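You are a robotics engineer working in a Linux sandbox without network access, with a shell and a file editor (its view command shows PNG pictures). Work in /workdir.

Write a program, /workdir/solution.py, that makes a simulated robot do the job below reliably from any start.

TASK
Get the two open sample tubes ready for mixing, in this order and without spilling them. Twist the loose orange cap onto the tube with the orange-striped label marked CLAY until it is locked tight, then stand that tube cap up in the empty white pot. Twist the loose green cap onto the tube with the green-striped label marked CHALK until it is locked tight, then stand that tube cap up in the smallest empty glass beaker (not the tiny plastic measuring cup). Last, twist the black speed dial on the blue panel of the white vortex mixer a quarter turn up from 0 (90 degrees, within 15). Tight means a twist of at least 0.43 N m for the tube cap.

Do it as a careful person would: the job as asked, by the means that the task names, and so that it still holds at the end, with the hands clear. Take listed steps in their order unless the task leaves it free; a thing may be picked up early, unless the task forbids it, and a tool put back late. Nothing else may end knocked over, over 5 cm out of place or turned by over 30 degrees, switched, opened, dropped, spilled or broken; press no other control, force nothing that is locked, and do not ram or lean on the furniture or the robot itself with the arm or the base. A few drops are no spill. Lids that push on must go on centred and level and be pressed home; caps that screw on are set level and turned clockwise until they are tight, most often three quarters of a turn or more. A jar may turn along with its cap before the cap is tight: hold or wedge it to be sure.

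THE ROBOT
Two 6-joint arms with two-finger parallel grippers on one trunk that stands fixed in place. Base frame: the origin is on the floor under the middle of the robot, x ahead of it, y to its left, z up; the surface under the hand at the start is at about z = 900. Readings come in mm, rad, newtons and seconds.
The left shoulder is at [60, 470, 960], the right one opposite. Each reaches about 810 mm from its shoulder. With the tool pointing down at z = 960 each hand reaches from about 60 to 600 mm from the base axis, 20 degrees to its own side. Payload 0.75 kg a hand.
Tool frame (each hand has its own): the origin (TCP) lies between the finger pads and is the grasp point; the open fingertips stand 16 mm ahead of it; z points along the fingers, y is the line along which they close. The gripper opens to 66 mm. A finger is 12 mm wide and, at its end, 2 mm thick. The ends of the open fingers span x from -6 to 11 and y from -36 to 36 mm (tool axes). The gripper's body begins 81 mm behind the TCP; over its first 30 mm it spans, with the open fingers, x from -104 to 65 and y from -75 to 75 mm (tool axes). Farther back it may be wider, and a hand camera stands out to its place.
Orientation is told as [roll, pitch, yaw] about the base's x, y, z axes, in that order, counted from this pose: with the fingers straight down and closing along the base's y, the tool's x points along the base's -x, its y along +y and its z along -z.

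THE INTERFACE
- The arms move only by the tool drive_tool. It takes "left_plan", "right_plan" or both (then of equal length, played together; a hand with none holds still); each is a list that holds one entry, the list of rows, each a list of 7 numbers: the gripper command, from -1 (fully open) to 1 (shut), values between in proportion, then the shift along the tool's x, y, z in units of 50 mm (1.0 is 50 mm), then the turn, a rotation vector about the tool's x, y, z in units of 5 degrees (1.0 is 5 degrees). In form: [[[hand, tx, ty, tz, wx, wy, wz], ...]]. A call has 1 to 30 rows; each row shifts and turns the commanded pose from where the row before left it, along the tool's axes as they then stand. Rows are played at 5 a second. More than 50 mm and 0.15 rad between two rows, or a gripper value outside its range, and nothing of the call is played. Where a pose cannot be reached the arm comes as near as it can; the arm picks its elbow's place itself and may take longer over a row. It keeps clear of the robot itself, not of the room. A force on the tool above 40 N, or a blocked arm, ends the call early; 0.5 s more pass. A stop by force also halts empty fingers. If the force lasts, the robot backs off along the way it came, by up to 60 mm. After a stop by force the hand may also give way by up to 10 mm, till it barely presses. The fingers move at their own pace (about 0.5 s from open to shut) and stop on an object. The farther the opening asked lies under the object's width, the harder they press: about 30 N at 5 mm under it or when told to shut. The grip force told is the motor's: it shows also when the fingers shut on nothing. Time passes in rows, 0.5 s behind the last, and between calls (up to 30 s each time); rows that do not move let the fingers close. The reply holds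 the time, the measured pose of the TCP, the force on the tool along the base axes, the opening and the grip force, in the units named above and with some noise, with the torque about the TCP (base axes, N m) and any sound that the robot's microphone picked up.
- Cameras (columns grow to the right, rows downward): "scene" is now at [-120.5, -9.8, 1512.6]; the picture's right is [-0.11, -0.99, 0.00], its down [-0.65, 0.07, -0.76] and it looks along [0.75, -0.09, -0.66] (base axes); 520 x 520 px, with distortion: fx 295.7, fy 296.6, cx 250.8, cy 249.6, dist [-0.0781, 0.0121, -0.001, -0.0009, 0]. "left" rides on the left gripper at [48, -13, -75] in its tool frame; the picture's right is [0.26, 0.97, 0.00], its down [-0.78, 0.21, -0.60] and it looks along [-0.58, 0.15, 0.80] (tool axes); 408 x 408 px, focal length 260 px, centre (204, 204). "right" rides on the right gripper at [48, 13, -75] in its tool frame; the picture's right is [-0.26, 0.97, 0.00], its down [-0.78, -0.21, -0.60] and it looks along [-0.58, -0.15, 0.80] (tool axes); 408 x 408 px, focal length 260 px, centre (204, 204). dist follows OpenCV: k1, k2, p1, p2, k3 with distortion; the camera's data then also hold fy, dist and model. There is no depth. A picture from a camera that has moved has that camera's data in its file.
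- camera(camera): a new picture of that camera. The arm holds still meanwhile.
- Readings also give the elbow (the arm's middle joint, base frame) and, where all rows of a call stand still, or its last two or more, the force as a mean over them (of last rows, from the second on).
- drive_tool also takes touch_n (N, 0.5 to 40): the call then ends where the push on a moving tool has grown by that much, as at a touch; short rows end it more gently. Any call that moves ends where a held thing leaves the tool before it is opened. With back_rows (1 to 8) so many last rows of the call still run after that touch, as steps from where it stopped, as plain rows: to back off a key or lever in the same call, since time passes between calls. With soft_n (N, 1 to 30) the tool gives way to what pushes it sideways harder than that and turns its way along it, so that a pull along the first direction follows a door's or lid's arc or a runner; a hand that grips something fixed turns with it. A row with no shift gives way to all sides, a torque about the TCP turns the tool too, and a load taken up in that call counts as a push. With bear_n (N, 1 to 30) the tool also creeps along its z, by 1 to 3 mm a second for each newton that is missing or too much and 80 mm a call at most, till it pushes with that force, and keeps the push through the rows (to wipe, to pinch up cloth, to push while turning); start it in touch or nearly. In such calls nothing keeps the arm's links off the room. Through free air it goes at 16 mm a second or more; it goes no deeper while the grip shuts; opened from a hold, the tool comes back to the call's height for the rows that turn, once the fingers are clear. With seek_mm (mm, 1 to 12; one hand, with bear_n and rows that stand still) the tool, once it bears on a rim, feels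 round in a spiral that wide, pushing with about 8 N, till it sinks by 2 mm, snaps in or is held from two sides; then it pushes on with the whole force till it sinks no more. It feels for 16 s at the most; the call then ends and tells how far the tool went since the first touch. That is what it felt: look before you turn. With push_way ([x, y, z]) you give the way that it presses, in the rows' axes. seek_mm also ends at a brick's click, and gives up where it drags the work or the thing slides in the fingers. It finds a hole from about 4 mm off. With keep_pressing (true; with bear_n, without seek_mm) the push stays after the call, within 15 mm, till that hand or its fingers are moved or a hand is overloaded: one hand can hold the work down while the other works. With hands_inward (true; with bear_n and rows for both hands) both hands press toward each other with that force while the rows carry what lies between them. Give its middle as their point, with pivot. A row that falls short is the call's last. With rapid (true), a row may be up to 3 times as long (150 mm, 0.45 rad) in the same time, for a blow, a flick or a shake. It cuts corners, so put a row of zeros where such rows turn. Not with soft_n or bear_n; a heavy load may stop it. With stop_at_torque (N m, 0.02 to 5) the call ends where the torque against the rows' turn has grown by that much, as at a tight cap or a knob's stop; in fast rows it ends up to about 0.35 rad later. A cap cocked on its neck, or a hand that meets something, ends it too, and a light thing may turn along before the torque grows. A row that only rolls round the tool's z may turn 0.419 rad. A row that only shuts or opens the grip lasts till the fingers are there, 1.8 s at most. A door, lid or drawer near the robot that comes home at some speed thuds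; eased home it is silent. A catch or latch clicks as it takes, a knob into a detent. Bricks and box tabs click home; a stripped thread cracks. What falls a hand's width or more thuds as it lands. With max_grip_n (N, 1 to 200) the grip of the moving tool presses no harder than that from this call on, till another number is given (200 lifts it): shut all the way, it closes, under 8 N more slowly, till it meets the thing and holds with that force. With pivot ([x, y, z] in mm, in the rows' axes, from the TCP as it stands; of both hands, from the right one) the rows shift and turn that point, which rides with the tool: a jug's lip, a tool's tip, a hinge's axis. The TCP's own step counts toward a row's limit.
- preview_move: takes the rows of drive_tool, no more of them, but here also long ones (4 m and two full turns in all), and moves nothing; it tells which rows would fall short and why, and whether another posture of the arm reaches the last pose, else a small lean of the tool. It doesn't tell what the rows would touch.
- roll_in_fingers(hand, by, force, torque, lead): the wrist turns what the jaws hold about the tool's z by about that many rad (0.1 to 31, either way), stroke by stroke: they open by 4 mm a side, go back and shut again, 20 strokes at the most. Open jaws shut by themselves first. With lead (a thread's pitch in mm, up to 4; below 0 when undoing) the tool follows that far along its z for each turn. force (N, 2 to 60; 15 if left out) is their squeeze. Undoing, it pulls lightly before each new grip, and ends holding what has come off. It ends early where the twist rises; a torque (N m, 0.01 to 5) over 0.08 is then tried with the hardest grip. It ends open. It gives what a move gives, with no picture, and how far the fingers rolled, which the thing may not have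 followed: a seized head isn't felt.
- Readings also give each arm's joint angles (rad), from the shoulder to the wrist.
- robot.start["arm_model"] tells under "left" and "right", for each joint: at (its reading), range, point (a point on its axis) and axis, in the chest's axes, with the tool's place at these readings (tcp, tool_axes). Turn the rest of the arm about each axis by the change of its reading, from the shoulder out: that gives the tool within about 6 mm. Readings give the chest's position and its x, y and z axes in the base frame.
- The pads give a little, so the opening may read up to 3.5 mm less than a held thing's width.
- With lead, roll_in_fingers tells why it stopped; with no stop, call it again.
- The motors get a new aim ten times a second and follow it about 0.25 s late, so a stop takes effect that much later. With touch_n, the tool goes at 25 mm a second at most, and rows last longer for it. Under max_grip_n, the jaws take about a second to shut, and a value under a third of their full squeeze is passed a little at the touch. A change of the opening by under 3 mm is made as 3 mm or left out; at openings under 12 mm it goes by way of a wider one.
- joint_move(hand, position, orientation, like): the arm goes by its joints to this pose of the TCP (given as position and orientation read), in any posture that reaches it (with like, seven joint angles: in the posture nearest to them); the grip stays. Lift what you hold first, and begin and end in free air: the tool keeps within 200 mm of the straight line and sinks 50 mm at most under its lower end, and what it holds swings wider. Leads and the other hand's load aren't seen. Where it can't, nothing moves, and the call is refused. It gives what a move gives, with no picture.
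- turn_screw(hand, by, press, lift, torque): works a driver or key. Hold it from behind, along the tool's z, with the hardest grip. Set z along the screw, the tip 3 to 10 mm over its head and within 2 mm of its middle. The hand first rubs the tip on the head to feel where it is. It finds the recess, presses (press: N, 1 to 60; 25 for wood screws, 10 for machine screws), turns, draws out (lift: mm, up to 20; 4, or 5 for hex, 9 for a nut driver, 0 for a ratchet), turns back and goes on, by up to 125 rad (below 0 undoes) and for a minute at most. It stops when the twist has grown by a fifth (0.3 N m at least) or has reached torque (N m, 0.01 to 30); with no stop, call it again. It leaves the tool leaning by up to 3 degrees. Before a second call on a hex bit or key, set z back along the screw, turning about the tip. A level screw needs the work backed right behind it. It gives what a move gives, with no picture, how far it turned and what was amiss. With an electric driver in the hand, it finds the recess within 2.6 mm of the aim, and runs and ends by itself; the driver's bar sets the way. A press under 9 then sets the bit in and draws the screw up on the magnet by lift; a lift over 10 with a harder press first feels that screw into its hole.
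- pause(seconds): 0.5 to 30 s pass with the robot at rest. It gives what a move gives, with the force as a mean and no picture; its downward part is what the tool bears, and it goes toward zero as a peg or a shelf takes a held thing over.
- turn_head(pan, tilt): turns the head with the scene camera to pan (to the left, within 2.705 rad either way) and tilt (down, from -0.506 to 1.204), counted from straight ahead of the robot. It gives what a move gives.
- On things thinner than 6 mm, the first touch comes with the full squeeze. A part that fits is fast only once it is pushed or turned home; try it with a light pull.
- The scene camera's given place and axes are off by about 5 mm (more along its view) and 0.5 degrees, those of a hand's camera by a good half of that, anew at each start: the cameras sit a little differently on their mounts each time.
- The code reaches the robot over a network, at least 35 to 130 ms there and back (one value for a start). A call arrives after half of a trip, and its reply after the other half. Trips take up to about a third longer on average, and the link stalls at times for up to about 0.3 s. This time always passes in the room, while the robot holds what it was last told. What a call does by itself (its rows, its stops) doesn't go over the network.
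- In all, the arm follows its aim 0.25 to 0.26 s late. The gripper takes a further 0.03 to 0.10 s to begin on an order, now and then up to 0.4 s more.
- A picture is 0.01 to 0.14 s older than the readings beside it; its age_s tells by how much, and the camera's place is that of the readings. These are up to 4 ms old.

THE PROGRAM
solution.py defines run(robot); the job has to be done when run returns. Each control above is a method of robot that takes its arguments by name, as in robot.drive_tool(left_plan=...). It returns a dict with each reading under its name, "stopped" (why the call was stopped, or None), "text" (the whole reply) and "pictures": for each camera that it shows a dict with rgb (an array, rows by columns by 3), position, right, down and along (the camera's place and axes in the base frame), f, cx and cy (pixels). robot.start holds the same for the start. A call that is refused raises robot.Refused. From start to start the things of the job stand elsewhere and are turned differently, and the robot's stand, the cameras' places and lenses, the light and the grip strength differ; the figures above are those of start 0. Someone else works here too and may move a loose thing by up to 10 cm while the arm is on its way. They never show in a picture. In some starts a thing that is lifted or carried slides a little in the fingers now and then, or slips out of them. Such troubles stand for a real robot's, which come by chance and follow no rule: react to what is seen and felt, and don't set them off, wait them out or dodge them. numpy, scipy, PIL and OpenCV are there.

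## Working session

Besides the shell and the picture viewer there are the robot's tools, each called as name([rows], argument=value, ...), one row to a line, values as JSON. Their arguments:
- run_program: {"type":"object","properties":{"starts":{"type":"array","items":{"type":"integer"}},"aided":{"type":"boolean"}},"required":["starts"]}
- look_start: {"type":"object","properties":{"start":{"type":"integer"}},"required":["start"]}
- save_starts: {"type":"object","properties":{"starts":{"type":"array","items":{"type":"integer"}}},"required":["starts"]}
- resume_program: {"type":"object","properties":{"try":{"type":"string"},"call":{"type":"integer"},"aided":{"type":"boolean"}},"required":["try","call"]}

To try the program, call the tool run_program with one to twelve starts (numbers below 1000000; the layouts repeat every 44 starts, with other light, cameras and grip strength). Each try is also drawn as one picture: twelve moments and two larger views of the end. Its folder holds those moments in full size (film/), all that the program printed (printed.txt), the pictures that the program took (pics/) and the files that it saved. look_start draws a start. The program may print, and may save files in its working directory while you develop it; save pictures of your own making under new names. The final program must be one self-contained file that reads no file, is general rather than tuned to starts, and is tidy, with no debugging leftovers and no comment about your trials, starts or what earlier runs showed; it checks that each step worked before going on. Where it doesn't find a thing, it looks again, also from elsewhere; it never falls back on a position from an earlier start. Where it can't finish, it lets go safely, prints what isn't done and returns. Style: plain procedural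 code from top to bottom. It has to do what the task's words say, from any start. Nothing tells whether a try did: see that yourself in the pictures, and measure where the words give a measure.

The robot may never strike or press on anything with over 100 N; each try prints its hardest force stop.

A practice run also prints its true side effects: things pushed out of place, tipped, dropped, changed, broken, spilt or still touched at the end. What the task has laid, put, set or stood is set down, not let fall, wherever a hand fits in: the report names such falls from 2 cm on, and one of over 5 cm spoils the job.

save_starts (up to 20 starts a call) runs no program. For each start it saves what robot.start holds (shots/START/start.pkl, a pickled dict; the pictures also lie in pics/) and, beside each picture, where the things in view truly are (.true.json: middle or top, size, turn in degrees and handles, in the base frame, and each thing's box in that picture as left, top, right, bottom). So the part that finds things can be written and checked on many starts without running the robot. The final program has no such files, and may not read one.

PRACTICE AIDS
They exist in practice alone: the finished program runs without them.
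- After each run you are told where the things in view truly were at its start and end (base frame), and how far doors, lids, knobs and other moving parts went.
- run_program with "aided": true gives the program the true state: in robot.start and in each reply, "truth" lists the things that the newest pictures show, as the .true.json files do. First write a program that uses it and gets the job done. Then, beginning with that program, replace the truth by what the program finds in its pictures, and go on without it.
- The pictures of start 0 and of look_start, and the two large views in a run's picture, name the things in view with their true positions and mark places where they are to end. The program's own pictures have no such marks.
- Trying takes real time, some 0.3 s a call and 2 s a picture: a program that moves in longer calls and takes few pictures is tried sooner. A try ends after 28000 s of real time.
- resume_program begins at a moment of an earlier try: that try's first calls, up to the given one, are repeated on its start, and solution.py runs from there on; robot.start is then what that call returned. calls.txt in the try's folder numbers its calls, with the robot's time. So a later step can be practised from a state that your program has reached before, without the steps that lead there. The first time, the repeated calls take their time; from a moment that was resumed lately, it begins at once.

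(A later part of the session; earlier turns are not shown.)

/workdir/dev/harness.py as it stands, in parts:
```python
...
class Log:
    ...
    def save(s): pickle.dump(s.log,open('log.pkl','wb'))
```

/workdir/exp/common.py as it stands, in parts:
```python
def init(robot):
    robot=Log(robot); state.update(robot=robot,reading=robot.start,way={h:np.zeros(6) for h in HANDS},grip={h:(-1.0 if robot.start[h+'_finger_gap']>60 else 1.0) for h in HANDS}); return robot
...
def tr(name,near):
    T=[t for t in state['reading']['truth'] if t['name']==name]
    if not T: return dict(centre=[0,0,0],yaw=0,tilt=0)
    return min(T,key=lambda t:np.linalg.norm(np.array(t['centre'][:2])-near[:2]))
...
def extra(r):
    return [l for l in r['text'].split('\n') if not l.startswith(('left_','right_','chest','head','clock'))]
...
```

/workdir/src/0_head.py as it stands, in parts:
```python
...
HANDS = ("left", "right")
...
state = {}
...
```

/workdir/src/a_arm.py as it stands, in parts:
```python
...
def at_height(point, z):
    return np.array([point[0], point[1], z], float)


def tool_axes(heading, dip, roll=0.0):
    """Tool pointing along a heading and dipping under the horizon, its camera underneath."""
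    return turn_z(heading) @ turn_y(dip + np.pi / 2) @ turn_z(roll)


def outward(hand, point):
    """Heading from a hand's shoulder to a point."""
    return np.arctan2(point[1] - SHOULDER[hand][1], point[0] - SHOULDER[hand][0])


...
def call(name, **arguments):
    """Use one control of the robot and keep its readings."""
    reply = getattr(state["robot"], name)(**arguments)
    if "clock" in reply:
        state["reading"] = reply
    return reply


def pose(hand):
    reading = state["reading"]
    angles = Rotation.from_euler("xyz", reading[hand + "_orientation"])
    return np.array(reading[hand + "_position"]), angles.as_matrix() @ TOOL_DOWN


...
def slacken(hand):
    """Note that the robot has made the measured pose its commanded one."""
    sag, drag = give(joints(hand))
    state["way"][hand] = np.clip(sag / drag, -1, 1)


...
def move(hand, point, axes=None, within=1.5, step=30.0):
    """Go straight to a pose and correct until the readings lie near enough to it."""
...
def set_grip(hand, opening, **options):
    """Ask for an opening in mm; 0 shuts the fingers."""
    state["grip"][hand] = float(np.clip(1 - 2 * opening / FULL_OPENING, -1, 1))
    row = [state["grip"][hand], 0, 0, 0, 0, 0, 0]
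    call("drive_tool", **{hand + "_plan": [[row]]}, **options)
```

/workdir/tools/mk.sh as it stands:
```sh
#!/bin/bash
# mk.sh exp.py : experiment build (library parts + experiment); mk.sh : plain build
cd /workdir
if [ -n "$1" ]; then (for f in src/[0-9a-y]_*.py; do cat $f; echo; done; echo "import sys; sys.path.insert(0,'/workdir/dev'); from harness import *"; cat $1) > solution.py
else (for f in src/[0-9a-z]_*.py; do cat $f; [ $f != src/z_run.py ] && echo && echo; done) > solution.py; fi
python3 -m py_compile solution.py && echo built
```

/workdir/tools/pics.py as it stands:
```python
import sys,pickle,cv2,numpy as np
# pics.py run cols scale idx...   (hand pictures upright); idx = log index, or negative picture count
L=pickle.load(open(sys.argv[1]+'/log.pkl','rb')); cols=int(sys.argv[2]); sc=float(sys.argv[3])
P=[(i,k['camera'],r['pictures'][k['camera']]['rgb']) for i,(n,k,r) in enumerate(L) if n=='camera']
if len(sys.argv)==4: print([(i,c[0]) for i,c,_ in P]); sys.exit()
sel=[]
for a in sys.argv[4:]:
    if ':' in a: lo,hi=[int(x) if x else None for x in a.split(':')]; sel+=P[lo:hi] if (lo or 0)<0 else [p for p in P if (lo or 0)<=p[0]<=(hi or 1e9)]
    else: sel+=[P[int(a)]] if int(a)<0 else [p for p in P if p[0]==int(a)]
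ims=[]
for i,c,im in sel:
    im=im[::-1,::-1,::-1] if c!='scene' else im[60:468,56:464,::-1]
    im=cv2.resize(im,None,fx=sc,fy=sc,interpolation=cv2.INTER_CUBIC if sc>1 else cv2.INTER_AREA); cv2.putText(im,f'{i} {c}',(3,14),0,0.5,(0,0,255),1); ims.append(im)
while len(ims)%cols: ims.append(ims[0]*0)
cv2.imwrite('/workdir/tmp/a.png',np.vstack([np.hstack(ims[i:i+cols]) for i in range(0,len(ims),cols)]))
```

resume_program(try="014_start12", call=102, aided=true)

```text
start 12: the program ran to its end; ended at 134 s after 18 calls; force stops 0; side effects: tube chalk is still touched; tube chalk/cap is still touched; picture: runs/015_start12/film.png
truly, at the start (base frame, mm): sample tube middle [469.0, 14.0, 955.0], turned 34.0 degrees; rod pot middle [647.0, -137.0, 945.0], turned -130.0 degrees; sample tube middle [359.0, 153.0, 955.0], turned -128.0 degrees; small beaker middle [585.0, 65.0, 936.0], turned 116.0 degrees; vortex speed dial middle [593.0, 158.0, 953.0], turned to 0.0 degrees (shut 0.0, open 180.0); tube cap middle [341.0, -490.0, 993.0], turned -110.0 degrees; sample tube middle [341.0, -490.0, 948.0], turned -110.0 degrees; glass beaker middle [408.0, -437.0, 945.0], turned -115.0 degrees; rubber stopper middle [403.0, -453.0, 922.0], turned -90.0 degrees; steel nut middle [369.0, -590.0, 902.0], turned -75.0 degrees; tube cap middle [350.0, 70.0, 906.0], turned -90.0 degrees; rate key middle [514.0, -507.0, 945.0], slid to -0.0 (shut 0.0, open 2.0); volume key middle [514.0, -531.0, 945.0], slid to -0.0 (shut 0.0, open 2.0); stop key middle [514.0, -555.0, 945.0], slid to -0.0 (shut 0.0, open 2.0); run key middle [514.0, -579.0, 945.0], slid to -0.0 (shut 0.0, open 2.0); syringe tip cap middle [390.0, -672.0, 908.0], turned -90.0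 degrees
truly, at the end (base frame, mm): sample tube middle [469.0, 14.0, 955.0], turned 34.0 degrees; rod pot middle [647.0, -137.0, 945.0], turned -130.0 degrees; sample tube middle [339.0, 149.0, 957.0], turned 180.0 degrees; small beaker middle [585.0, 65.0, 936.0], turned 116.0 degrees; vortex speed dial middle [593.0, 158.0, 953.0], turned to 0.0 degrees (shut 0.0, open 180.0); tube cap middle [337.0, 152.0, 1009.0], turned -109.0 degrees; vortex mixer middle [658.0, 180.0, 941.0], turned -90.0 degrees; vortex cup middle [673.0, 180.0, 994.0], slid to -0.0 (shut 0.0, open 4.0); syringe drawer middle [477.0, 295.0, 669.0], slid to 0.0 (shut 0.0, open 340.0); hotplate stirrer middle [653.0, 420.0, 945.0], turned -90.0 degrees
truly, parts that move: vortex speed dial turns from 0 (shut) to 180 (open) degrees: 0 at the start, 0 to 0 on the way, 0 at the end; rate key slides from 0 (shut) to 2 (open) mm: -0 at the start, -0 to -0 on the way, -0 at the end; volume key slides from 0 (shut) to 2 (open) mm: -0 at the start, -0 to -0 on the way, -0 at the end; stop key slides from 0 (shut) to 2 (open) mm: -0 at the start, -0 to -0 on the way, -0 at the end; run key slides from 0 (shut) to 2 (open) mm: -0 at the start, -0 to -0 on the way, -0 at the end; stir dial turns from 0 (shut) to 180 (open) degrees: 0 at the start, 0 to 0 on the way, 0 at the end; vortex cup slides from 0 (shut) to 4 (open) mm: -0 at the start, -0 to -0 on the way, -0 at the end; syringe drawer slides from 0 (shut) to 340 (open) mm: 0 at the start, 0 to 0 on the way, 0 at the end
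start 117.3 [346.8, 161.4, 1015.1] F 6.3 T 0.12 -0.02 gap 31.8 q7 -2.267 | [339, 159, 1008] -15.0 6 [345, 159, 956] -120.0 6
open 118.7 [346.9, 161.4, 1015.2] F -1.2 T 0.03 0.03 gap 60.0 q7 -2.267 | [345, 157, 1008] -15.0 4 [348, 157, 956] -121.0 4
back 121.2 [342.3, 160.7, 1007.7] F 5.0 T 0.0 0.07 gap 60.0 q7 -0.545 | [345, 156, 1008] -15.0 4 [349, 157, 956] -121.0 4
shut 122.7 [343.2, 161.4, 1007.7] F -0.9 T -0.12 0.08 gap 33.6 q7 -0.538 | [344, 157, 1008] -15.0 4 [348, 157, 956] -121.0 4
tw0 123.6 [343.4, 161.6, 1007.7] F 3.1 T 0.09 -0.08 gap 33.6 q7 -0.695 | [344, 157, 1008] -24.0 5 [348, 157, 956] -121.0 4
tw1 124.5 [343.5, 161.7, 1007.6] F -0.2 T 0.17 -0.17 gap 33.6 q7 -0.864 | [344, 157, 1008] -34.0 5 [348, 157, 956] -121.0 5
tw2 125.5 [343.6, 161.9, 1007.5] F -0.3 T 0.36 -0.35 gap 33.6 q7 -1.025 | [343, 157, 1008] -43.0 5 [348, 158, 956] -121.0 5
tw3 126.5 [342.9, 161.0, 1007.3] F -2.9 T 0.41 -0.38 gap 33.3 q7 -1.201 | [342, 156, 1008] -52.0 5 [346, 157, 956] -128.0 5
tw4 127.5 [342.4, 159.5, 1007.2] F 3.0 T 0.29 -0.28 gap 33.3 q7 -1.382 | [341, 155, 1008] -63.0 5 [345, 155, 956] -134.0 5
tw5 128.4 [340.4, 157.9, 1007.2] F -3.8 T 0.31 -0.26 gap 33.3 q7 -1.55 | [339, 154, 1008] -72.0 5 [343, 154, 956] -144.0 5
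tw6 129.4 [339.3, 156.4, 1007.4] F 0.4 T 0.41 -0.34 gap 33.0 q7 -1.723 | [337, 153, 1008] -82.0 5 [341, 152, 956] -154.0 5
tw7 130.3 [338.6, 155.3, 1007.5] F 0.1 T 0.39 -0.46 gap 33.0 q7 -1.897 | [336, 152, 1008] -92.0 5 [340, 150, 956] -163.0 4
tw8 131.3 [337.6, 153.6, 1007.4] F 0.6 T 0.23 -0.38 gap 33.0 q7 -2.075 | [335, 151, 1008] -103.0 4 [338, 149, 956] -174.0 4
tw9 132.3 [339.2, 154.5, 1008.3] F 0.0 T 1.17 -1.17 gap 33.0 q7 -2.185 | [337, 152, 1009] -109.0 4 [339, 149, 957] -180.0 4
pause 133.8 [339.4, 154.5, 1008.2] F 0.7 T 1.17 -1.15 gap 33.0 q7 -2.19 | [337, 152, 1009] -109.0 4 [339, 149, 957] 180.0 4
```

```bash
cd /workdir; cat exp/common.py - > exp/e4.py <<'E'
def look(C='left'):
    call('camera',camera=C); call('pause',seconds=.5)
    tube=np.array([351,158,955.]); return tr('tube cap',tube),tr('sample tube',tube)
def s2(tag):
    r=state['reading']; tube=np.array([351,158,955.]); c,t=tr('tube cap',tube),tr('sample tube',tube)
    print(tag,'T %.2f %.2f'%(r['left_ft_torque'][2],r['right_ft_torque'][2]),'F',r['left_ft_force'][2],'g',r['left_finger_gap'],r['right_finger_gap'],'rel',int((c['yaw']-t['yaw'])%360),'tube',[int(v) for v in t['centre']],int(t['yaw']),t['tilt'],[e[:60] for e in extra(r) if 'joints allow' not in e] or '')
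def run(robot):
    robot=init(robot); state['grip']={'left':1.0,'right':1.0}
    try:
        C,H='left','right'
        for h in HANDS: slacken(h)
        set_grip(C,66); p,A=pose(C); move(C,p+[0,0,60],A)
        set_grip(H,66); c,t=look(); s2('free')
        tube=np.array(t['centre']); 
        B=tool_axes(outward(H,tube),0.1); g=at_height(tube,985)+[10,-5,0]
        move(H,g,B,within=1,step=10); set_grip(H,0); c,t=look(); s2('held'); call('camera',camera=H)
        A=tool_axes(outward(C,tube),np.pi/2,-1.0)
        move(C,at_height(c['centre'],1060)+[-3,3,0],A); move(C,at_height(c['centre'],1016)+[-3,3,0],A,within=1); call('camera',camera=C)
        set_grip(C,0); look(); s2('gripped'); print('CALL',len(robot.log)-1)
        for k in range(14):
            r=call('drive_tool',left_plan=[[[1,0,0,0,0,0,0.6]]*2]); s2('tw%d'%k)
            if r['stopped']: break
        call('pause',seconds=1); s2('pause')
        call('camera',camera=H);call('camera',camera=C)
    finally: robot.save()
E
tools/mk.sh exp/e4.py
```

```text
built
```

resume_program(try="015_start12", call=107, aided=true)

```text
start 12: the program ran to its end; ended at 163 s after 44 calls; force stops 0; side effects: tube chalk is still touched; tube chalk/cap is still touched; picture: runs/016_start12/film.png
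truly, at the start (base frame, mm): sample tube middle [469.0, 14.0, 955.0], turned 34.0 degrees; rod pot middle [647.0, -137.0, 945.0], turned -130.0 degrees; sample tube middle [359.0, 153.0, 955.0], turned -128.0 degrees; small beaker middle [585.0, 65.0, 936.0], turned 116.0 degrees; vortex speed dial middle [593.0, 158.0, 953.0], turned to 0.0 degrees (shut 0.0, open 180.0); tube cap middle [341.0, -490.0, 993.0], turned -110.0 degrees; sample tube middle [341.0, -490.0, 948.0], turned -110.0 degrees; glass beaker middle [408.0, -437.0, 945.0], turned -115.0 degrees; rubber stopper middle [403.0, -453.0, 922.0], turned -90.0 degrees; steel nut middle [369.0, -590.0, 902.0], turned -75.0 degrees; tube cap middle [350.0, 70.0, 906.0], turned -90.0 degrees; rate key middle [514.0, -507.0, 945.0], slid to -0.0 (shut 0.0, open 2.0); volume key middle [514.0, -531.0, 945.0], slid to -0.0 (shut 0.0, open 2.0); stop key middle [514.0, -555.0, 945.0], slid to -0.0 (shut 0.0, open 2.0); run key middle [514.0, -579.0, 945.0], slid to -0.0 (shut 0.0, open 2.0); syringe tip cap middle [390.0, -672.0, 908.0], turned -90.0 degrees
truly, at the end (base frame, mm): sample tube middle [469.0, 14.0, 955.0], turned 34.0 degrees; rod pot middle [647.0, -137.0, 945.0], turned -130.0 degrees; sample tube middle [343.0, 153.0, 955.0], turned -159.0 degrees; small beaker middle [585.0, 65.0, 936.0], turned 116.0 degrees; tube cap middle [342.0, 151.0, 1007.0], turned -85.0 degrees; tube cap middle [350.0, -90.0, 906.0], turned -90.0 degrees; stir dial middle [559.0, 370.0, 951.0], turned to 0.0 degrees (shut 0.0, open 180.0); vortex mixer middle [658.0, 180.0, 941.0], turned -90.0 degrees; vortex cup middle [673.0, 180.0, 994.0], slid to -0.0 (shut 0.0, open 4.0); syringe drawer middle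 [477.0, 295.0, 669.0], slid to 0.0 (shut 0.0, open 340.0); hotplate stirrer middle [653.0, 420.0, 945.0], turned -90.0 degrees
truly, parts that move: vortex speed dial turns from 0 (shut) to 180 (open) degrees: 0 at the start, 0 to 0 on the way, 0 at the end; rate key slides from 0 (shut) to 2 (open) mm: -0 at the start, -0 to -0 on the way, -0 at the end; volume key slides from 0 (shut) to 2 (open) mm: -0 at the start, -0 to -0 on the way, -0 at the end; stop key slides from 0 (shut) to 2 (open) mm: -0 at the start, -0 to -0 on the way, -0 at the end; run key slides from 0 (shut) to 2 (open) mm: -0 at the start, -0 to -0 on the way, -0 at the end; stir dial turns from 0 (shut) to 180 (open) degrees: 0 at the start, 0 to 0 on the way, 0 at the end; vortex cup slides from 0 (shut) to 4 (open) mm: -0 at the start, -0 to -0 on the way, -0 at the end; syringe drawer slides from 0 (shut) to 340 (open) mm: 0 at the start, 0 to 0 on the way, 0 at the end
free T 0.05 -0.03 F 6.3 g 65.4 65.7 rel 108 tube [352, 158, 955] -121 0 
held T 0.07 0.03 F 3.3 g 65.4 24.3 rel 108 tube [349, 159, 956] -120 2 
gripped T 0.01 -0.05 F 12.3 g 33.6 24.3 rel 108 tube [350, 160, 955] -120 1 
CALL 27
tw0 T 0.16 -0.04 F 7.6 g 33.6 24.3 rel 102 tube [351, 160, 955] -120 1 
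tw1 T 0.10 -0.11 F 2.5 g 33.6 24.3 rel 96 tube [351, 160, 955] -120 1 
tw2 T 0.11 -0.03 F 2.9 g 33.6 24.3 rel 91 tube [351, 160, 955] -120 1 
tw3 T 0.24 -0.14 F 16.0 g 33.3 24.3 rel 86 tube [351, 160, 955] -120 1 
tw4 T 0.39 -0.27 F 5.1 g 33.3 24.3 rel 81 tube [351, 159, 955] -120 1 
tw5 T 0.48 -0.35 F 13.3 g 33.3 24.3 rel 75 tube [351, 159, 955] -120 1 
tw6 T 1.02 -0.89 F 2.1 g 33.3 24.9 rel 76 tube [351, 159, 955] -124 1 
tw7 T 1.35 -1.21 F 6.9 g 33.6 25.2 rel 73 tube [351, 159, 955] -124 2 
tw8 T 0.88 -0.80 F 2.6 g 33.3 27.0 rel 73 tube [349, 157, 955] -132 3 
tw9 T 0.75 -0.71 F 4.4 g 33.3 27.9 rel 74 tube [348, 156, 956] -139 3 
tw10 T 0.99 -0.87 F 1.7 g 33.3 28.2 rel 73 tube [346, 155, 956] -144 3 
tw11 T 0.98 -0.95 F -0.2 g 33.3 29.4 rel 73 tube [345, 153, 956] -150 4 
tw12 T 1.25 -1.20 F 3.6 g 33.9 28.8 rel 73 tube [343, 154, 956] -150 5 
tw13 T 0.43 -0.34 F 4.5 g 33.9 23.1 rel 73 tube [343, 153, 956] -158 3 
pause T 0.24 -0.23 F 6.3 g 33.9 22.8 rel 74 tube [343, 153, 955] -159 2
```

```bash
cd /workdir; grep -h -o "finger_force[^,]*" runs/00[5-9]*/printed.txt | sort | uniq -c | sort -rn | head -5; python3 - <<'E'
import pickle,glob
for f in sorted(glob.glob('runs/*/log.pkl')):
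    try: L=pickle.load(open(f,'rb'))
    except Exception as e: continue
    print(f,max(r.get('left_finger_force',0) for n,k,r in L),max(r.get('right_finger_force',0) for n,k,r in L))
E
cat >> exp/common.py <<'E'
def look(C='left'):
    call('camera',camera=C); call('pause',seconds=.5)
    tube=np.array([351,158,955.]); return tr('tube cap',tube),tr('sample tube',tube)
def s2(tag):
    r=state['reading']; tube=np.array([351,158,955.]); c,t=tr('tube cap',tube),tr('sample tube',tube)
    print(tag,'T %.2f %.2f'%(r['left_ft_torque'][2],r['right_ft_torque'][2]),'F',r['left_ft_force'][2],r['right_ft_force'][2],'g',r['left_finger_gap'],r['right_finger_gap'],'rel',int((c['yaw']-t['yaw'])%360),'tube',[int(v) for v in t['centre']],int(t['yaw']),t['tilt'],[e[:60] for e in extra(r) if 'joints allow' not in e] or '')
E
cat exp/common.py - > exp/e4.py <<'E'
def run(robot):
    robot=init(robot); state['grip']={'left':1.0,'right':1.0}
    try:
        C,H='left','right'
        for h in HANDS: slacken(h)
        for name,zh,deep,opt in (('plain',970,0,{}),('push20',970,0,dict(bear_n=20)),('deep',970,15,{}),('tip',970,-8,{})):
            set_grip(C,66); p,A=pose(C); move(C,at_height(p,1060),A)
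            set_grip(H,66); c,t=look()
            tube=np.array(t['centre']); 
            B=tool_axes(outward(H,tube),0.1); g=at_height(tube,zh)+[11,-5,0]+B[:,2]*deep
            move(H,g,B,within=1,step=10); set_grip(H,0); c,t=look(); call('camera',camera=H)
            A=tool_axes(outward(C,tube),np.pi/2,-0.5)
            move(C,at_height(c['centre'],1060)+[-3,3,0],A); move(C,at_height(c['centre'],1016)+[-3,3,0],A,within=1); call('camera',camera=C)
            set_grip(C,0); look(); print('CALL',len(robot.log)-1)
            call('drive_tool',left_plan=[[[1,0,0,0,0,0,-1]]*6]); s2(name)
            for k in range(6):
                r=call('drive_tool',left_plan=[[[1,0,0,0,0,0,0.4]]*(15 if k==0 else 4)],**opt); s2('  ')
                if r['stopped'] or tr('sample tube',tube)['yaw']<t['yaw']-12: break
    finally: robot.save()
E
tools/mk.sh exp/e4.py
```

```text
      4 finger_force'
      3 finger_force: 0.0
      1 finger_force: 0.1
runs/006_start0/log.pkl 0.1 23.5
runs/007_start0/log.pkl 0.2 0.2
runs/008_start1/log.pkl 0.2 0.1
runs/008_start2/log.pkl 0.2 0.2
runs/008_start3/log.pkl 0.2 0.2
runs/009_start1/log.pkl 0.2 0.2
runs/009_start2/log.pkl 0.2 0.2
runs/010_start12/log.pkl 0.1 0.2
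runs/011_start12/log.pkl 0.1 0.2
runs/012_start12/log.pkl 30.7 30.3
runs/013_start12/log.pkl 31.2 30.4
runs/014_start12/log.pkl 30.6 30.1
runs/015_start12/log.pkl 31.0 29.9
runs/016_start12/log.pkl 30.3 30.9
built
```

resume_program(try="015_start12", call=107, aided=true)

```text
start 12: the program ran to its end; ended at 243 s after 114 calls; force stops 0; side effects: tube chalk is still touched; tube chalk/cap is still touched; picture: runs/017_start12/film.png
truly, at the start (base frame, mm): sample tube middle [469.0, 14.0, 955.0], turned 34.0 degrees; rod pot middle [647.0, -137.0, 945.0], turned -130.0 degrees; sample tube middle [359.0, 153.0, 955.0], turned -128.0 degrees; small beaker middle [585.0, 65.0, 936.0], turned 116.0 degrees; vortex speed dial middle [593.0, 158.0, 953.0], turned to 0.0 degrees (shut 0.0, open 180.0); tube cap middle [341.0, -490.0, 993.0], turned -110.0 degrees; sample tube middle [341.0, -490.0, 948.0], turned -110.0 degrees; glass beaker middle [408.0, -437.0, 945.0], turned -115.0 degrees; rubber stopper middle [403.0, -453.0, 922.0], turned -90.0 degrees; steel nut middle [369.0, -590.0, 902.0], turned -75.0 degrees; tube cap middle [350.0, 70.0, 906.0], turned -90.0 degrees; rate key middle [514.0, -507.0, 945.0], slid to -0.0 (shut 0.0, open 2.0); volume key middle [514.0, -531.0, 945.0], slid to -0.0 (shut 0.0, open 2.0); stop key middle [514.0, -555.0, 945.0], slid to -0.0 (shut 0.0, open 2.0); run key middle [514.0, -579.0, 945.0], slid to -0.0 (shut 0.0, open 2.0); syringe tip cap middle [390.0, -672.0, 908.0], turned -90.0 degrees
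truly, at the end (base frame, mm): sample tube middle [469.0, 14.0, 955.0], turned 34.0 degrees; rod pot middle [647.0, -137.0, 945.0], turned -130.0 degrees; sample tube middle [349.0, 137.0, 957.0], turned -154.0 degrees; small beaker middle [585.0, 65.0, 936.0], turned 116.0 degrees; vortex speed dial middle [593.0, 158.0, 953.0], turned to 0.0 degrees (shut 0.0, open 180.0); tube cap middle [349.0, 139.0, 1009.0], turned -92.0 degrees; stir dial middle [559.0, 370.0, 951.0], turned to 0.0 degrees (shut 0.0, open 180.0); vortex mixer middle [658.0, 180.0, 941.0], turned -90.0 degrees; vortex cup middle [673.0, 180.0, 994.0], slid to -0.0 (shut 0.0, open 4.0); syringe drawer middle [477.0, 295.0, 669.0], slid to 0.0 (shut 0.0, open 340.0); hotplate stirrer middle [653.0, 420.0, 945.0], turned -90.0 degrees
truly, parts that move: vortex speed dial turns from 0 (shut) to 180 (open) degrees: 0 at the start, 0 to 0 on the way, 0 at the end; rate key slides from 0 (shut) to 2 (open) mm: -0 at the start, -0 to -0 on the way, -0 at the end; volume key slides from 0 (shut) to 2 (open) mm: -0 at the start, -0 to -0 on the way, -0 at the end; stop key slides from 0 (shut) to 2 (open) mm: -0 at the start, -0 to -0 on the way, -0 at the end; run key slides from 0 (shut) to 2 (open) mm: -0 at the start, -0 to -0 on the way, -0 at the end; stir dial turns from 0 (shut) to 180 (open) degrees: 0 at the start, 0 to 0 on the way, 0 at the end; vortex cup slides from 0 (shut) to 4 (open) mm: -0 at the start, -0 to -0 on the way, -0 at the end; syringe drawer slides from 0 (shut) to 340 (open) mm: 0 at the start, 0 to 0 on the way, 0 at the end
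CALL 22
plain T -0.08 -0.02 F 2.5 4.8 g 33.9 24.0 rel 137 tube [351, 159, 955] -121 1 
   T 0.12 -0.03 F 0.0 5.5 g 33.9 24.0 rel 108 tube [350, 159, 956] -121 1 
   T 0.08 -0.07 F -1.8 4.9 g 33.9 24.0 rel 100 tube [350, 159, 956] -121 1 
   T 0.08 -0.07 F -0.3 5.0 g 33.9 24.0 rel 92 tube [350, 159, 956] -121 1 
   T 0.28 -0.17 F -0.8 5.8 g 33.9 24.0 rel 85 tube [350, 159, 956] -121 1 
   T 0.42 -0.31 F -6.3 5.6 g 33.9 24.0 rel 77 tube [350, 160, 956] -121 1 
   T 0.46 -0.39 F -4.0 6.1 g 33.9 24.0 rel 72 tube [350, 159, 956] -123 1 
CALL 53
push20 T -0.08 0.02 F 10.7 1.9 g 33.9 23.7 rel 96 tube [351, 158, 955] -118 1 
   T 0.42 -0.41 F 30.6 2.9 g 33.9 23.7 rel 75 tube [352, 158, 955] -118 0 
   T 0.57 -0.47 F 26.6 2.3 g 33.9 23.7 rel 69 tube [352, 158, 955] -118 0 
   T 0.57 -0.54 F 23.6 2.0 g 33.9 23.7 rel 65 tube [352, 157, 955] -120 0 
   T 0.59 -0.50 F 32.4 1.6 g 33.9 23.7 rel 61 tube [352, 157, 955] -122 0 
   T 0.68 -0.49 F 23.2 3.5 g 34.2 23.7 rel 62 tube [353, 156, 955] -123 0 
   T 0.57 -0.51 F 22.2 2.8 g 33.3 23.7 rel 61 tube [354, 156, 955] -123 1 
CALL 82
deep T -0.52 0.41 F 0.4 3.0 g 34.5 19.8 rel 73 tube [353, 154, 956] -105 2 
   T 0.61 -0.57 F -4.6 3.9 g 34.2 19.2 rel 64 tube [352, 151, 957] -121 2 
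   T 0.58 -0.62 F -8.4 3.9 g 34.2 19.5 rel 61 tube [352, 150, 957] -126 2 
   T 0.49 -0.50 F -6.7 3.8 g 34.2 19.2 rel 62 tube [351, 148, 958] -135 2 
CALL 109
tip T -0.47 0.32 F 0.2 3.0 g 33.9 24.3 rel 63 tube [350, 141, 956] -108 1 
   T 0.48 -0.48 F 0.9 3.5 g 33.9 24.3 rel 62 tube [349, 138, 957] -130 3 
   T 0.30 -0.35 F -0.3 2.6 g 33.9 23.7 rel 62 tube [348, 136, 957] -139 3 
   T 0.41 -0.33 F 1.7 2.9 g 33.9 23.4 rel 62 tube [349, 137, 957] -146 2 
   T 0.46 -0.41 F -0.4 3.1 g 33.9 23.4 rel 62 tube [349, 137, 957] -154 2
```

```bash
cd /workdir; python3 - <<'E'
import pickle,glob
L=pickle.load(open('runs/006_start0/log.pkl','rb'))
for n,k,r in L:
    if r.get('right_finger_force',0)>1: print(n,str(k)[:100],r['right_finger_gap'],r['right_finger_force'])
E
cat exp/common.py - > exp/e4.py <<'E'
def run(robot):
    robot=init(robot); state['grip']={'left':1.0,'right':1.0}
    try:
        C,H='left','right'
        for h in HANDS: slacken(h)
        for name,zh,deep,opt in (('plain',968,0,{}),('deep10',968,10,{}),('deep18',968,18,{}),('deep28',968,28,{}),('push15',968,0,dict(bear_n=15)),('deep18push12',968,18,dict(bear_n=12))):
            set_grip(C,66); p,A=pose(C); move(C,at_height(p,1060),A)
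            set_grip(H,66); c,t=look()
            tube=np.array(t['centre']); 
            B=tool_axes(outward(H,tube),0.08); g=at_height(tube,zh)+[11,-5,0]+B[:,2]*deep
            move(H,g,B,within=1,step=10); set_grip(H,0,max_grip_n=200); c,t=look(); call('camera',camera=H)
            A=tool_axes(outward(C,tube),np.pi/2,1.0)
            move(C,at_height(c['centre'],1060)+[-3,3,0],A); move(C,at_height(c['centre'],1016)+[-3,3,0],A,within=1); call('camera',camera=C)
            set_grip(C,0,max_grip_n=200); look()
            call('drive_tool',left_plan=[[[1,0,0,0,0,0,-1]]*5],bear_n=15); 
            call('drive_tool',left_plan=[[[1,0,0,-.1,0,0,0]]]); set_grip(C,66); set_grip(H,66);set_grip(H,0,max_grip_n=22); set_grip(C,0,max_grip_n=22); s2(name); print(state['reading']['left_finger_force'],state['reading']['right_finger_force'])
            t=tr('sample tube',tube)
            for k in range(7):
                y0=tr('tube cap',tube)['yaw']
                r=call('drive_tool',left_plan=[[[1,0,0,0,0,0,0.4]]*(8 if k==0 else 4)],**opt); 
                if k>1: s2('  %d'%((y0-tr('tube cap',tube)['yaw'])%360))
                if r['stopped'] or (t['yaw']-tr('sample tube',tube)['yaw']+90)%360>100: break
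    finally: robot.save()
E
tools/mk.sh exp/e4.py
```

```text
drive_tool {'right_plan': [[[1, 0, 0, 0, 0, 0, 0]]]} 0.0 23.5
built
```

resume_program(try="015_start12", call=107, aided=true)

```text
start 12: the program ran to its end; ended at 357 s after 222 calls; force stops 0; side effects: tube chalk is still touched; tube chalk/cap is still touched; picture: runs/018_start12/film.png
truly, at the start (base frame, mm): sample tube middle [469.0, 14.0, 955.0], turned 34.0 degrees; rod pot middle [647.0, -137.0, 945.0], turned -130.0 degrees; sample tube middle [359.0, 153.0, 955.0], turned -128.0 degrees; small beaker middle [585.0, 65.0, 936.0], turned 116.0 degrees; vortex speed dial middle [593.0, 158.0, 953.0], turned to 0.0 degrees (shut 0.0, open 180.0); tube cap middle [341.0, -490.0, 993.0], turned -110.0 degrees; sample tube middle [341.0, -490.0, 948.0], turned -110.0 degrees; glass beaker middle [408.0, -437.0, 945.0], turned -115.0 degrees; rubber stopper middle [403.0, -453.0, 922.0], turned -90.0 degrees; steel nut middle [369.0, -590.0, 902.0], turned -75.0 degrees; tube cap middle [350.0, 70.0, 906.0], turned -90.0 degrees; rate key middle [514.0, -507.0, 945.0], slid to -0.0 (shut 0.0, open 2.0); volume key middle [514.0, -531.0, 945.0], slid to -0.0 (shut 0.0, open 2.0); stop key middle [514.0, -555.0, 945.0], slid to -0.0 (shut 0.0, open 2.0); run key middle [514.0, -579.0, 945.0], slid to -0.0 (shut 0.0, open 2.0); syringe tip cap middle [390.0, -672.0, 908.0], turned -90.0 degrees
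truly, at the end (base frame, mm): sample tube middle [469.0, 14.0, 955.0], turned 34.0 degrees; rod pot middle [647.0, -137.0, 945.0], turned -130.0 degrees; sample tube middle [358.0, 142.0, 955.0], turned -167.0 degrees; small beaker middle [585.0, 65.0, 936.0], turned 116.0 degrees; tube cap middle [357.0, 142.0, 1007.0], turned -96.0 degrees; tube cap middle [350.0, -90.0, 906.0], turned -90.0 degrees; stir dial middle [559.0, 370.0, 951.0], turned to 0.0 degrees (shut 0.0, open 180.0); vortex mixer middle [658.0, 180.0, 941.0], turned -90.0 degrees; vortex cup middle [673.0, 180.0, 994.0], slid to -0.0 (shut 0.0, open 4.0); syringe drawer middle [477.0, 295.0, 669.0], slid to 0.0 (shut 0.0, open 340.0); hotplate stirrer middle [653.0, 420.0, 945.0], turned -90.0 degrees
truly, parts that move: vortex speed dial turns from 0 (shut) to 180 (open) degrees: 0 at the start, 0 to 0 on the way, 0 at the end; rate key slides from 0 (shut) to 2 (open) mm: -0 at the start, -0 to -0 on the way, -0 at the end; volume key slides from 0 (shut) to 2 (open) mm: -0 at the start, -0 to -0 on the way, -0 at the end; stop key slides from 0 (shut) to 2 (open) mm: -0 at the start, -0 to -0 on the way, -0 at the end; run key slides from 0 (shut) to 2 (open) mm: -0 at the start, -0 to -0 on the way, -0 at the end; stir dial turns from 0 (shut) to 180 (open) degrees: 0 at the start, 0 to 0 on the way, 0 at the end; vortex cup slides from 0 (shut) to 4 (open) mm: -0 at the start, -0 to -0 on the way, -0 at the end; syringe drawer slides from 0 (shut) to 340 (open) mm: 0 at the start, 0 to 0 on the way, 0 at the end
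plain T 0.01 0.02 F -0.2 2.3 g 34.8 24.3 rel 133 tube [353, 159, 955] -121 1 
20.2 17.7
  8 T 0.09 -0.05 F 9.4 2.4 g 34.8 24.3 rel 102 tube [353, 159, 955] -121 2 
  8 T 0.10 -0.07 F 0.6 2.4 g 34.8 24.3 rel 94 tube [353, 159, 955] -121 2 
  8 T 0.18 -0.12 F 7.0 2.9 g 34.8 24.3 rel 86 tube [353, 159, 955] -121 2 
  7 T 0.39 -0.28 F 12.4 2.1 g 34.8 24.3 rel 79 tube [353, 159, 955] -121 2 
  8 T 0.37 -0.29 F 7.7 1.3 g 34.8 24.3 rel 77 tube [353, 158, 955] -127 2 
deep10 T -0.01 0.05 F -0.5 4.0 g 34.5 21.3 rel 94 tube [352, 159, 955] -119 2 
20.4 18.6
  9 T 0.34 -0.30 F 3.8 1.9 g 34.2 21.3 rel 75 tube [349, 157, 955] -131 2 
deep18 T 0.01 -0.06 F -0.5 0.4 g 33.9 19.8 rel 87 tube [354, 149, 956] -119 2 
17.9 19.8
  1 T 0.35 -0.34 F 0.1 -0.8 g 32.4 19.8 rel 74 tube [354, 148, 957] -121 2 
  1 T 0.38 -0.25 F 5.4 0.8 g 31.2 19.8 rel 74 tube [353, 148, 957] -122 2 
  7 T 0.31 -0.30 F 6.9 0.4 g 31.2 19.8 rel 75 tube [351, 148, 957] -130 2 
deep28 T -0.01 -0.07 F 1.3 2.8 g 33.9 18.9 rel 99 tube [355, 149, 955] -130 1 
20.4 19.1
  8 T 0.30 -0.35 F 5.5 2.3 g 33.9 18.3 rel 77 tube [353, 148, 955] -138 1 
  8 T 0.36 -0.37 F 5.5 1.4 g 33.9 17.7 rel 77 tube [352, 146, 955] -146 1 
push15 T 0.03 -0.04 F 0.7 3.8 g 34.8 23.7 rel 102 tube [355, 147, 955] -146 1 
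19.7 17.5
  4 T 0.32 -0.21 F 23.2 2.7 g 34.5 23.4 rel 79 tube [355, 146, 955] -148 1 
  4 T 0.27 -0.21 F 15.6 2.7 g 34.2 23.4 rel 78 tube [355, 146, 955] -151 1 
  6 T 0.36 -0.27 F 21.1 1.8 g 33.9 23.4 rel 76 tube [355, 145, 955] -155 1 
  4 T 0.18 -0.20 F 14.6 4.2 g 33.3 23.4 rel 75 tube [354, 144, 955] -158 2 
deep18push12 T 0.01 0.08 F -0.2 3.1 g 34.2 20.1 rel 99 tube [358, 145, 955] -156 2 
20.0 20.3
  6 T 0.39 -0.38 F 18.2 3.0 g 34.2 20.1 rel 73 tube [358, 144, 955] -158 1 
  6 T 0.41 -0.32 F 14.4 4.1 g 34.5 20.1 rel 71 tube [358, 143, 955] -162 1 
  5 T 0.39 -0.25 F 22.2 3.5 g 34.5 20.1 rel 71 tube [358, 142, 955] -167 1
```

```bash
cd /workdir
python3 - <<'E'
import pickle
L=pickle.load(open('runs/007_start0/log.pkl','rb'))
print([(i,k['camera'][0],r.get('tag')) for i,(n,k,r) in enumerate(L) if n=='camera'])
E
python3 tools/pics.py runs/007_start0 4 1 -12:
```

```text
[(3, 's', None), (7, 'r', 'cap'), (10, 'r', 'cap'), (12, 'r', 'cap'), (14, 'r', 'cap'), (19, 'r', 'roll'), (24, 'r', 'roll'), (29, 'r', 'roll'), (33, 'r', 'roll'), (37, 'r', 'roll'), (40, 'r', 'roll'), (44, 'r', 'roll'), (47, 'r', 'roll'), (52, 'r', 'roll'), (60, 'r', 'tilt'), (63, 'r', 'tilt'), (67, 'r', 'tilt'), (70, 'r', 'tilt'), (74, 'r', 'tilt'), (81, 'r', 'thing'), (86, 'r', 'thing'), (89, 'r', 'thing'), (94, 'r', 'thing'), (97, 'r', 'thing'), (100, 'r', 'thing'), (110, 'l', 'cap'), (115, 'l', 'cap'), (120, 'l', 'cap'), (123, 'l', 'cap'), (128, 'l', 'roll'), (133, 'l', 'roll'), (137, 'l', 'roll'), (140, 'l', 'roll'), (145, 'l', 'roll'), (149, 'l', 'roll'), (154, 'l', 'roll'), (159, 'l', 'roll'), (162, 'l', 'roll'), (168, 'l', 'tilt'), (170, 'l', 'tilt'), (173, 'l', 'tilt'), (178, 'l', 'tilt'), (181, 'l', 'tilt'), (189, 'l', 'thing'), (194, 'l', 'thing'), (196, 'l', 'thing'), (204, 'l', 'thing'),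 (206, 'l', 'thing'), (208, 'l', 'thing'), (217, 'l', 'dial'), (219, 'l', 'dial'), (221, 'l', 'dial')]
```

View /workdir/tmp/a.png

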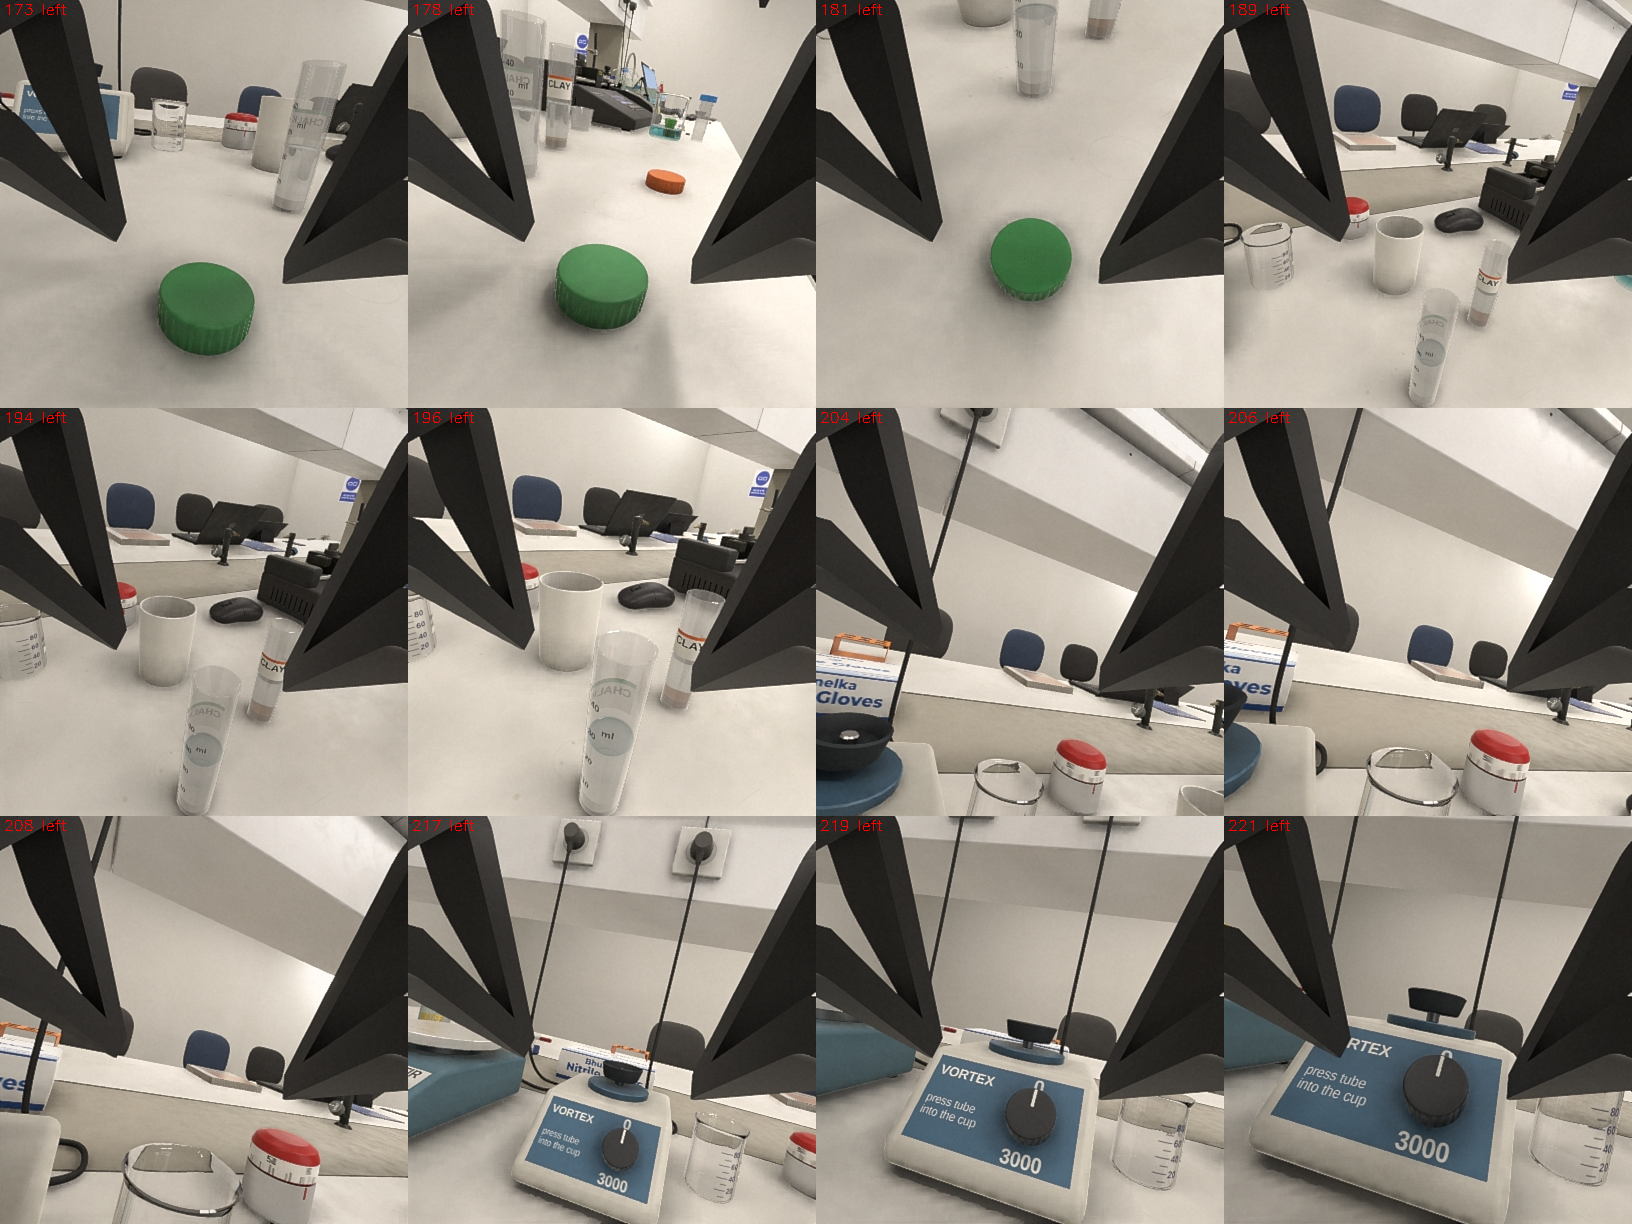

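```bash
cd /workdir; python3 - <<'E'
import pickle,cv2,numpy as np
ims=[]
for run in ('012_start12','007_start0'):
    L=pickle.load(open(f'runs/{run}/log.pkl','rb'))
    im=L[3][2]['pictures']['scene']['rgb'][160:340,100:460,::-1]
    ims.append(cv2.resize(im,None,fx=4,fy=4,interpolation=cv2.INTER_CUBIC))
cv2.imwrite('tmp/a.png',np.vstack(ims))
E
```

```text
(no output)
```

View /workdir/tmp/a.png

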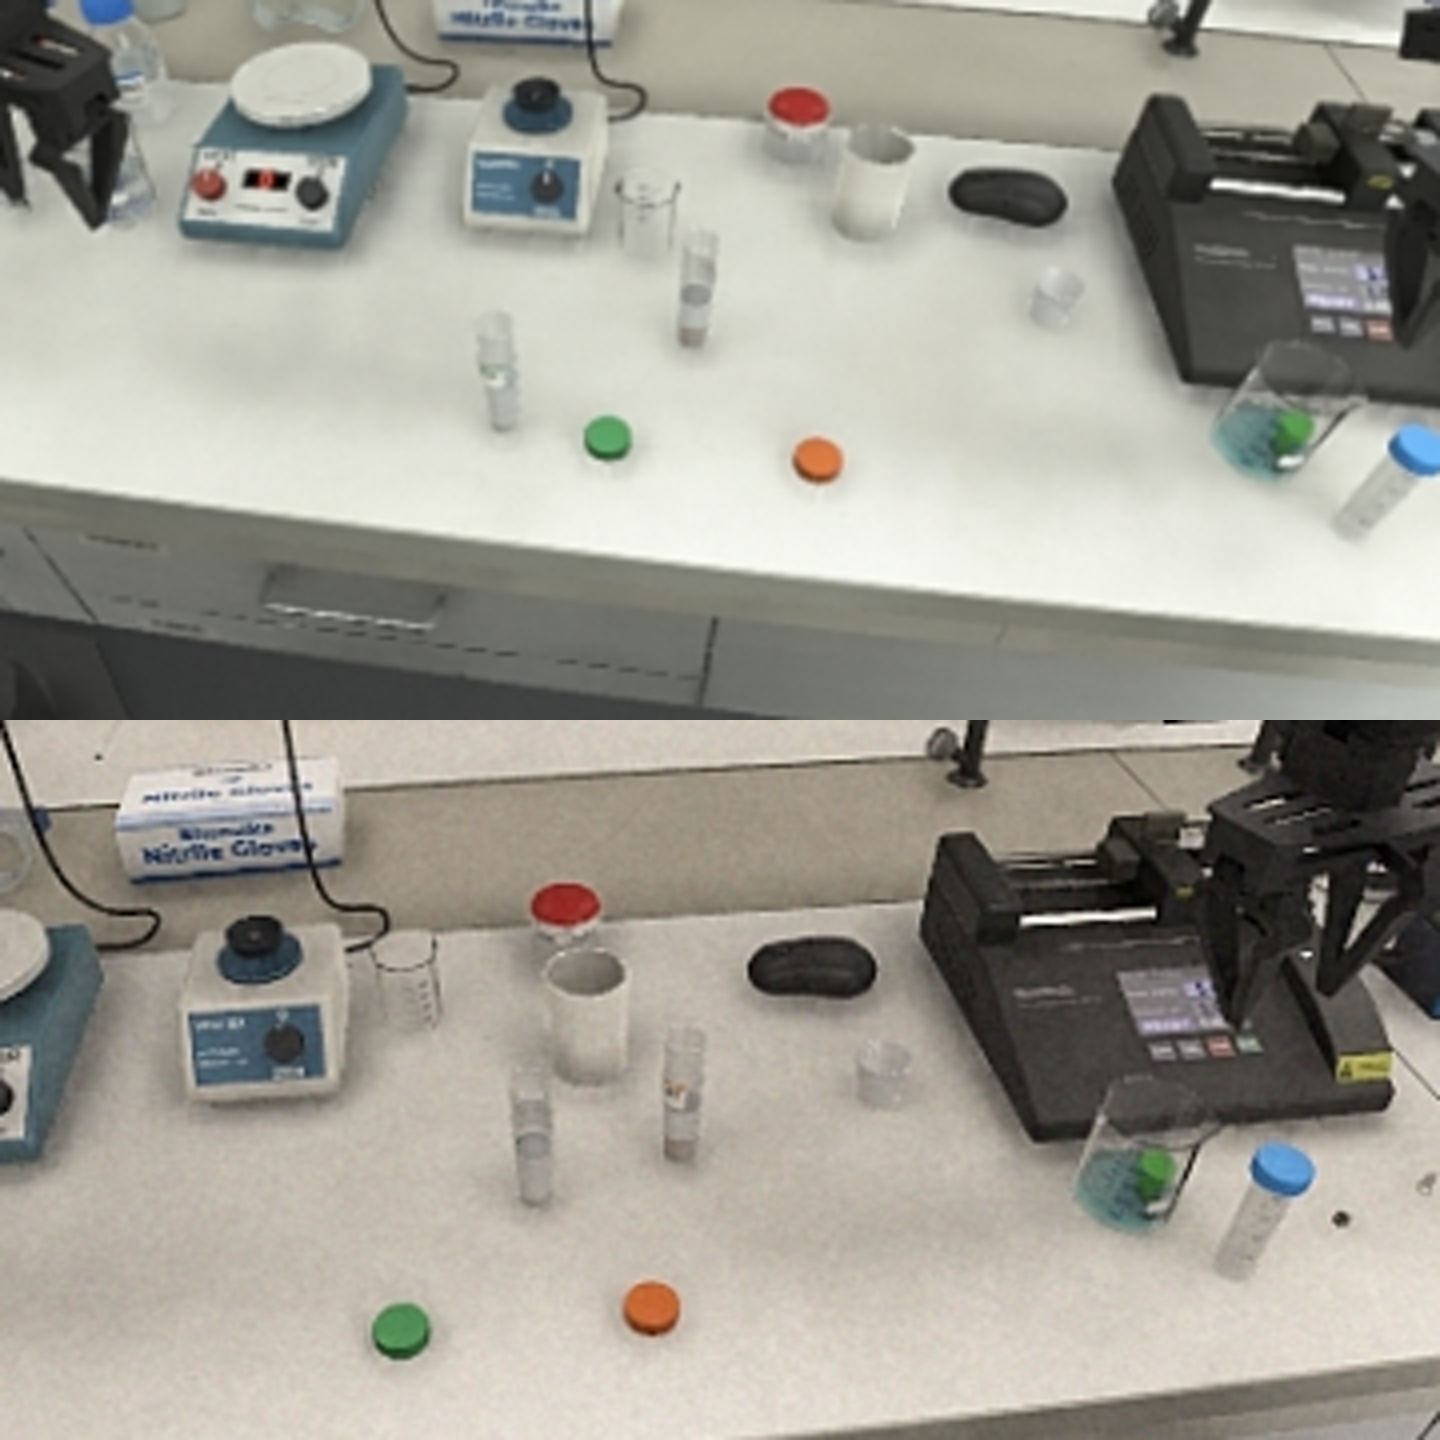

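save_starts(starts=[44,45,46,47,48,49,50,51,52,53,54,55,56,57,58,59,60,61,62,63])

```text
shots/44: start.pkl, pics/000_scene.true.json, pics/000_right.true.json, pics/000_left.true.json
shots/45: start.pkl, pics/000_scene.true.json, pics/000_right.true.json, pics/000_left.true.json
shots/46: start.pkl, pics/000_scene.true.json, pics/000_right.true.json, pics/000_left.true.json
shots/47: start.pkl, pics/000_scene.true.json, pics/000_right.true.json, pics/000_left.true.json
shots/48: start.pkl, pics/000_scene.true.json, pics/000_right.true.json, pics/000_left.true.json
shots/49: start.pkl, pics/000_scene.true.json, pics/000_right.true.json, pics/000_left.true.json
shots/50: start.pkl, pics/000_scene.true.json, pics/000_right.true.json, pics/000_left.true.json
shots/51: start.pkl, pics/000_scene.true.json, pics/000_right.true.json, pics/000_left.true.json
shots/52: start.pkl, pics/000_scene.true.json, pics/000_right.true.json, pics/000_left.true.json
shots/53: start.pkl, pics/000_scene.true.json, pics/000_right.true.json, pics/000_left.true.json
shots/54: start.pkl, pics/000_scene.true.json, pics/000_right.true.json, pics/000_left.true.json
shots/55: start.pkl, pics/000_scene.true.json, pics/000_right.true.json, pics/000_left.true.json
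shots/56: start.pkl, pics/000_scene.true.json, pics/000_right.true.json, pics/000_left.true.json
shots/57: start.pkl, pics/000_scene.true.json, pics/000_right.true.json, pics/000_left.true.json
shots/58: start.pkl, pics/000_scene.true.json, pics/000_right.true.json, pics/000_left.true.json
shots/59: start.pkl, pics/000_scene.true.json, pics/000_right.true.json, pics/000_left.true.json
shots/60: start.pkl, pics/000_scene.true.json, pics/000_right.true.json, pics/000_left.true.json
shots/61: start.pkl, pics/000_scene.true.json, pics/000_right.true.json, pics/000_left.true.json
shots/62: start.pkl, pics/000_scene.true.json, pics/000_right.true.json, pics/000_left.true.json
shots/63: start.pkl, pics/000_scene.true.json, pics/000_right.true.json, pics/000_left.true.json
```

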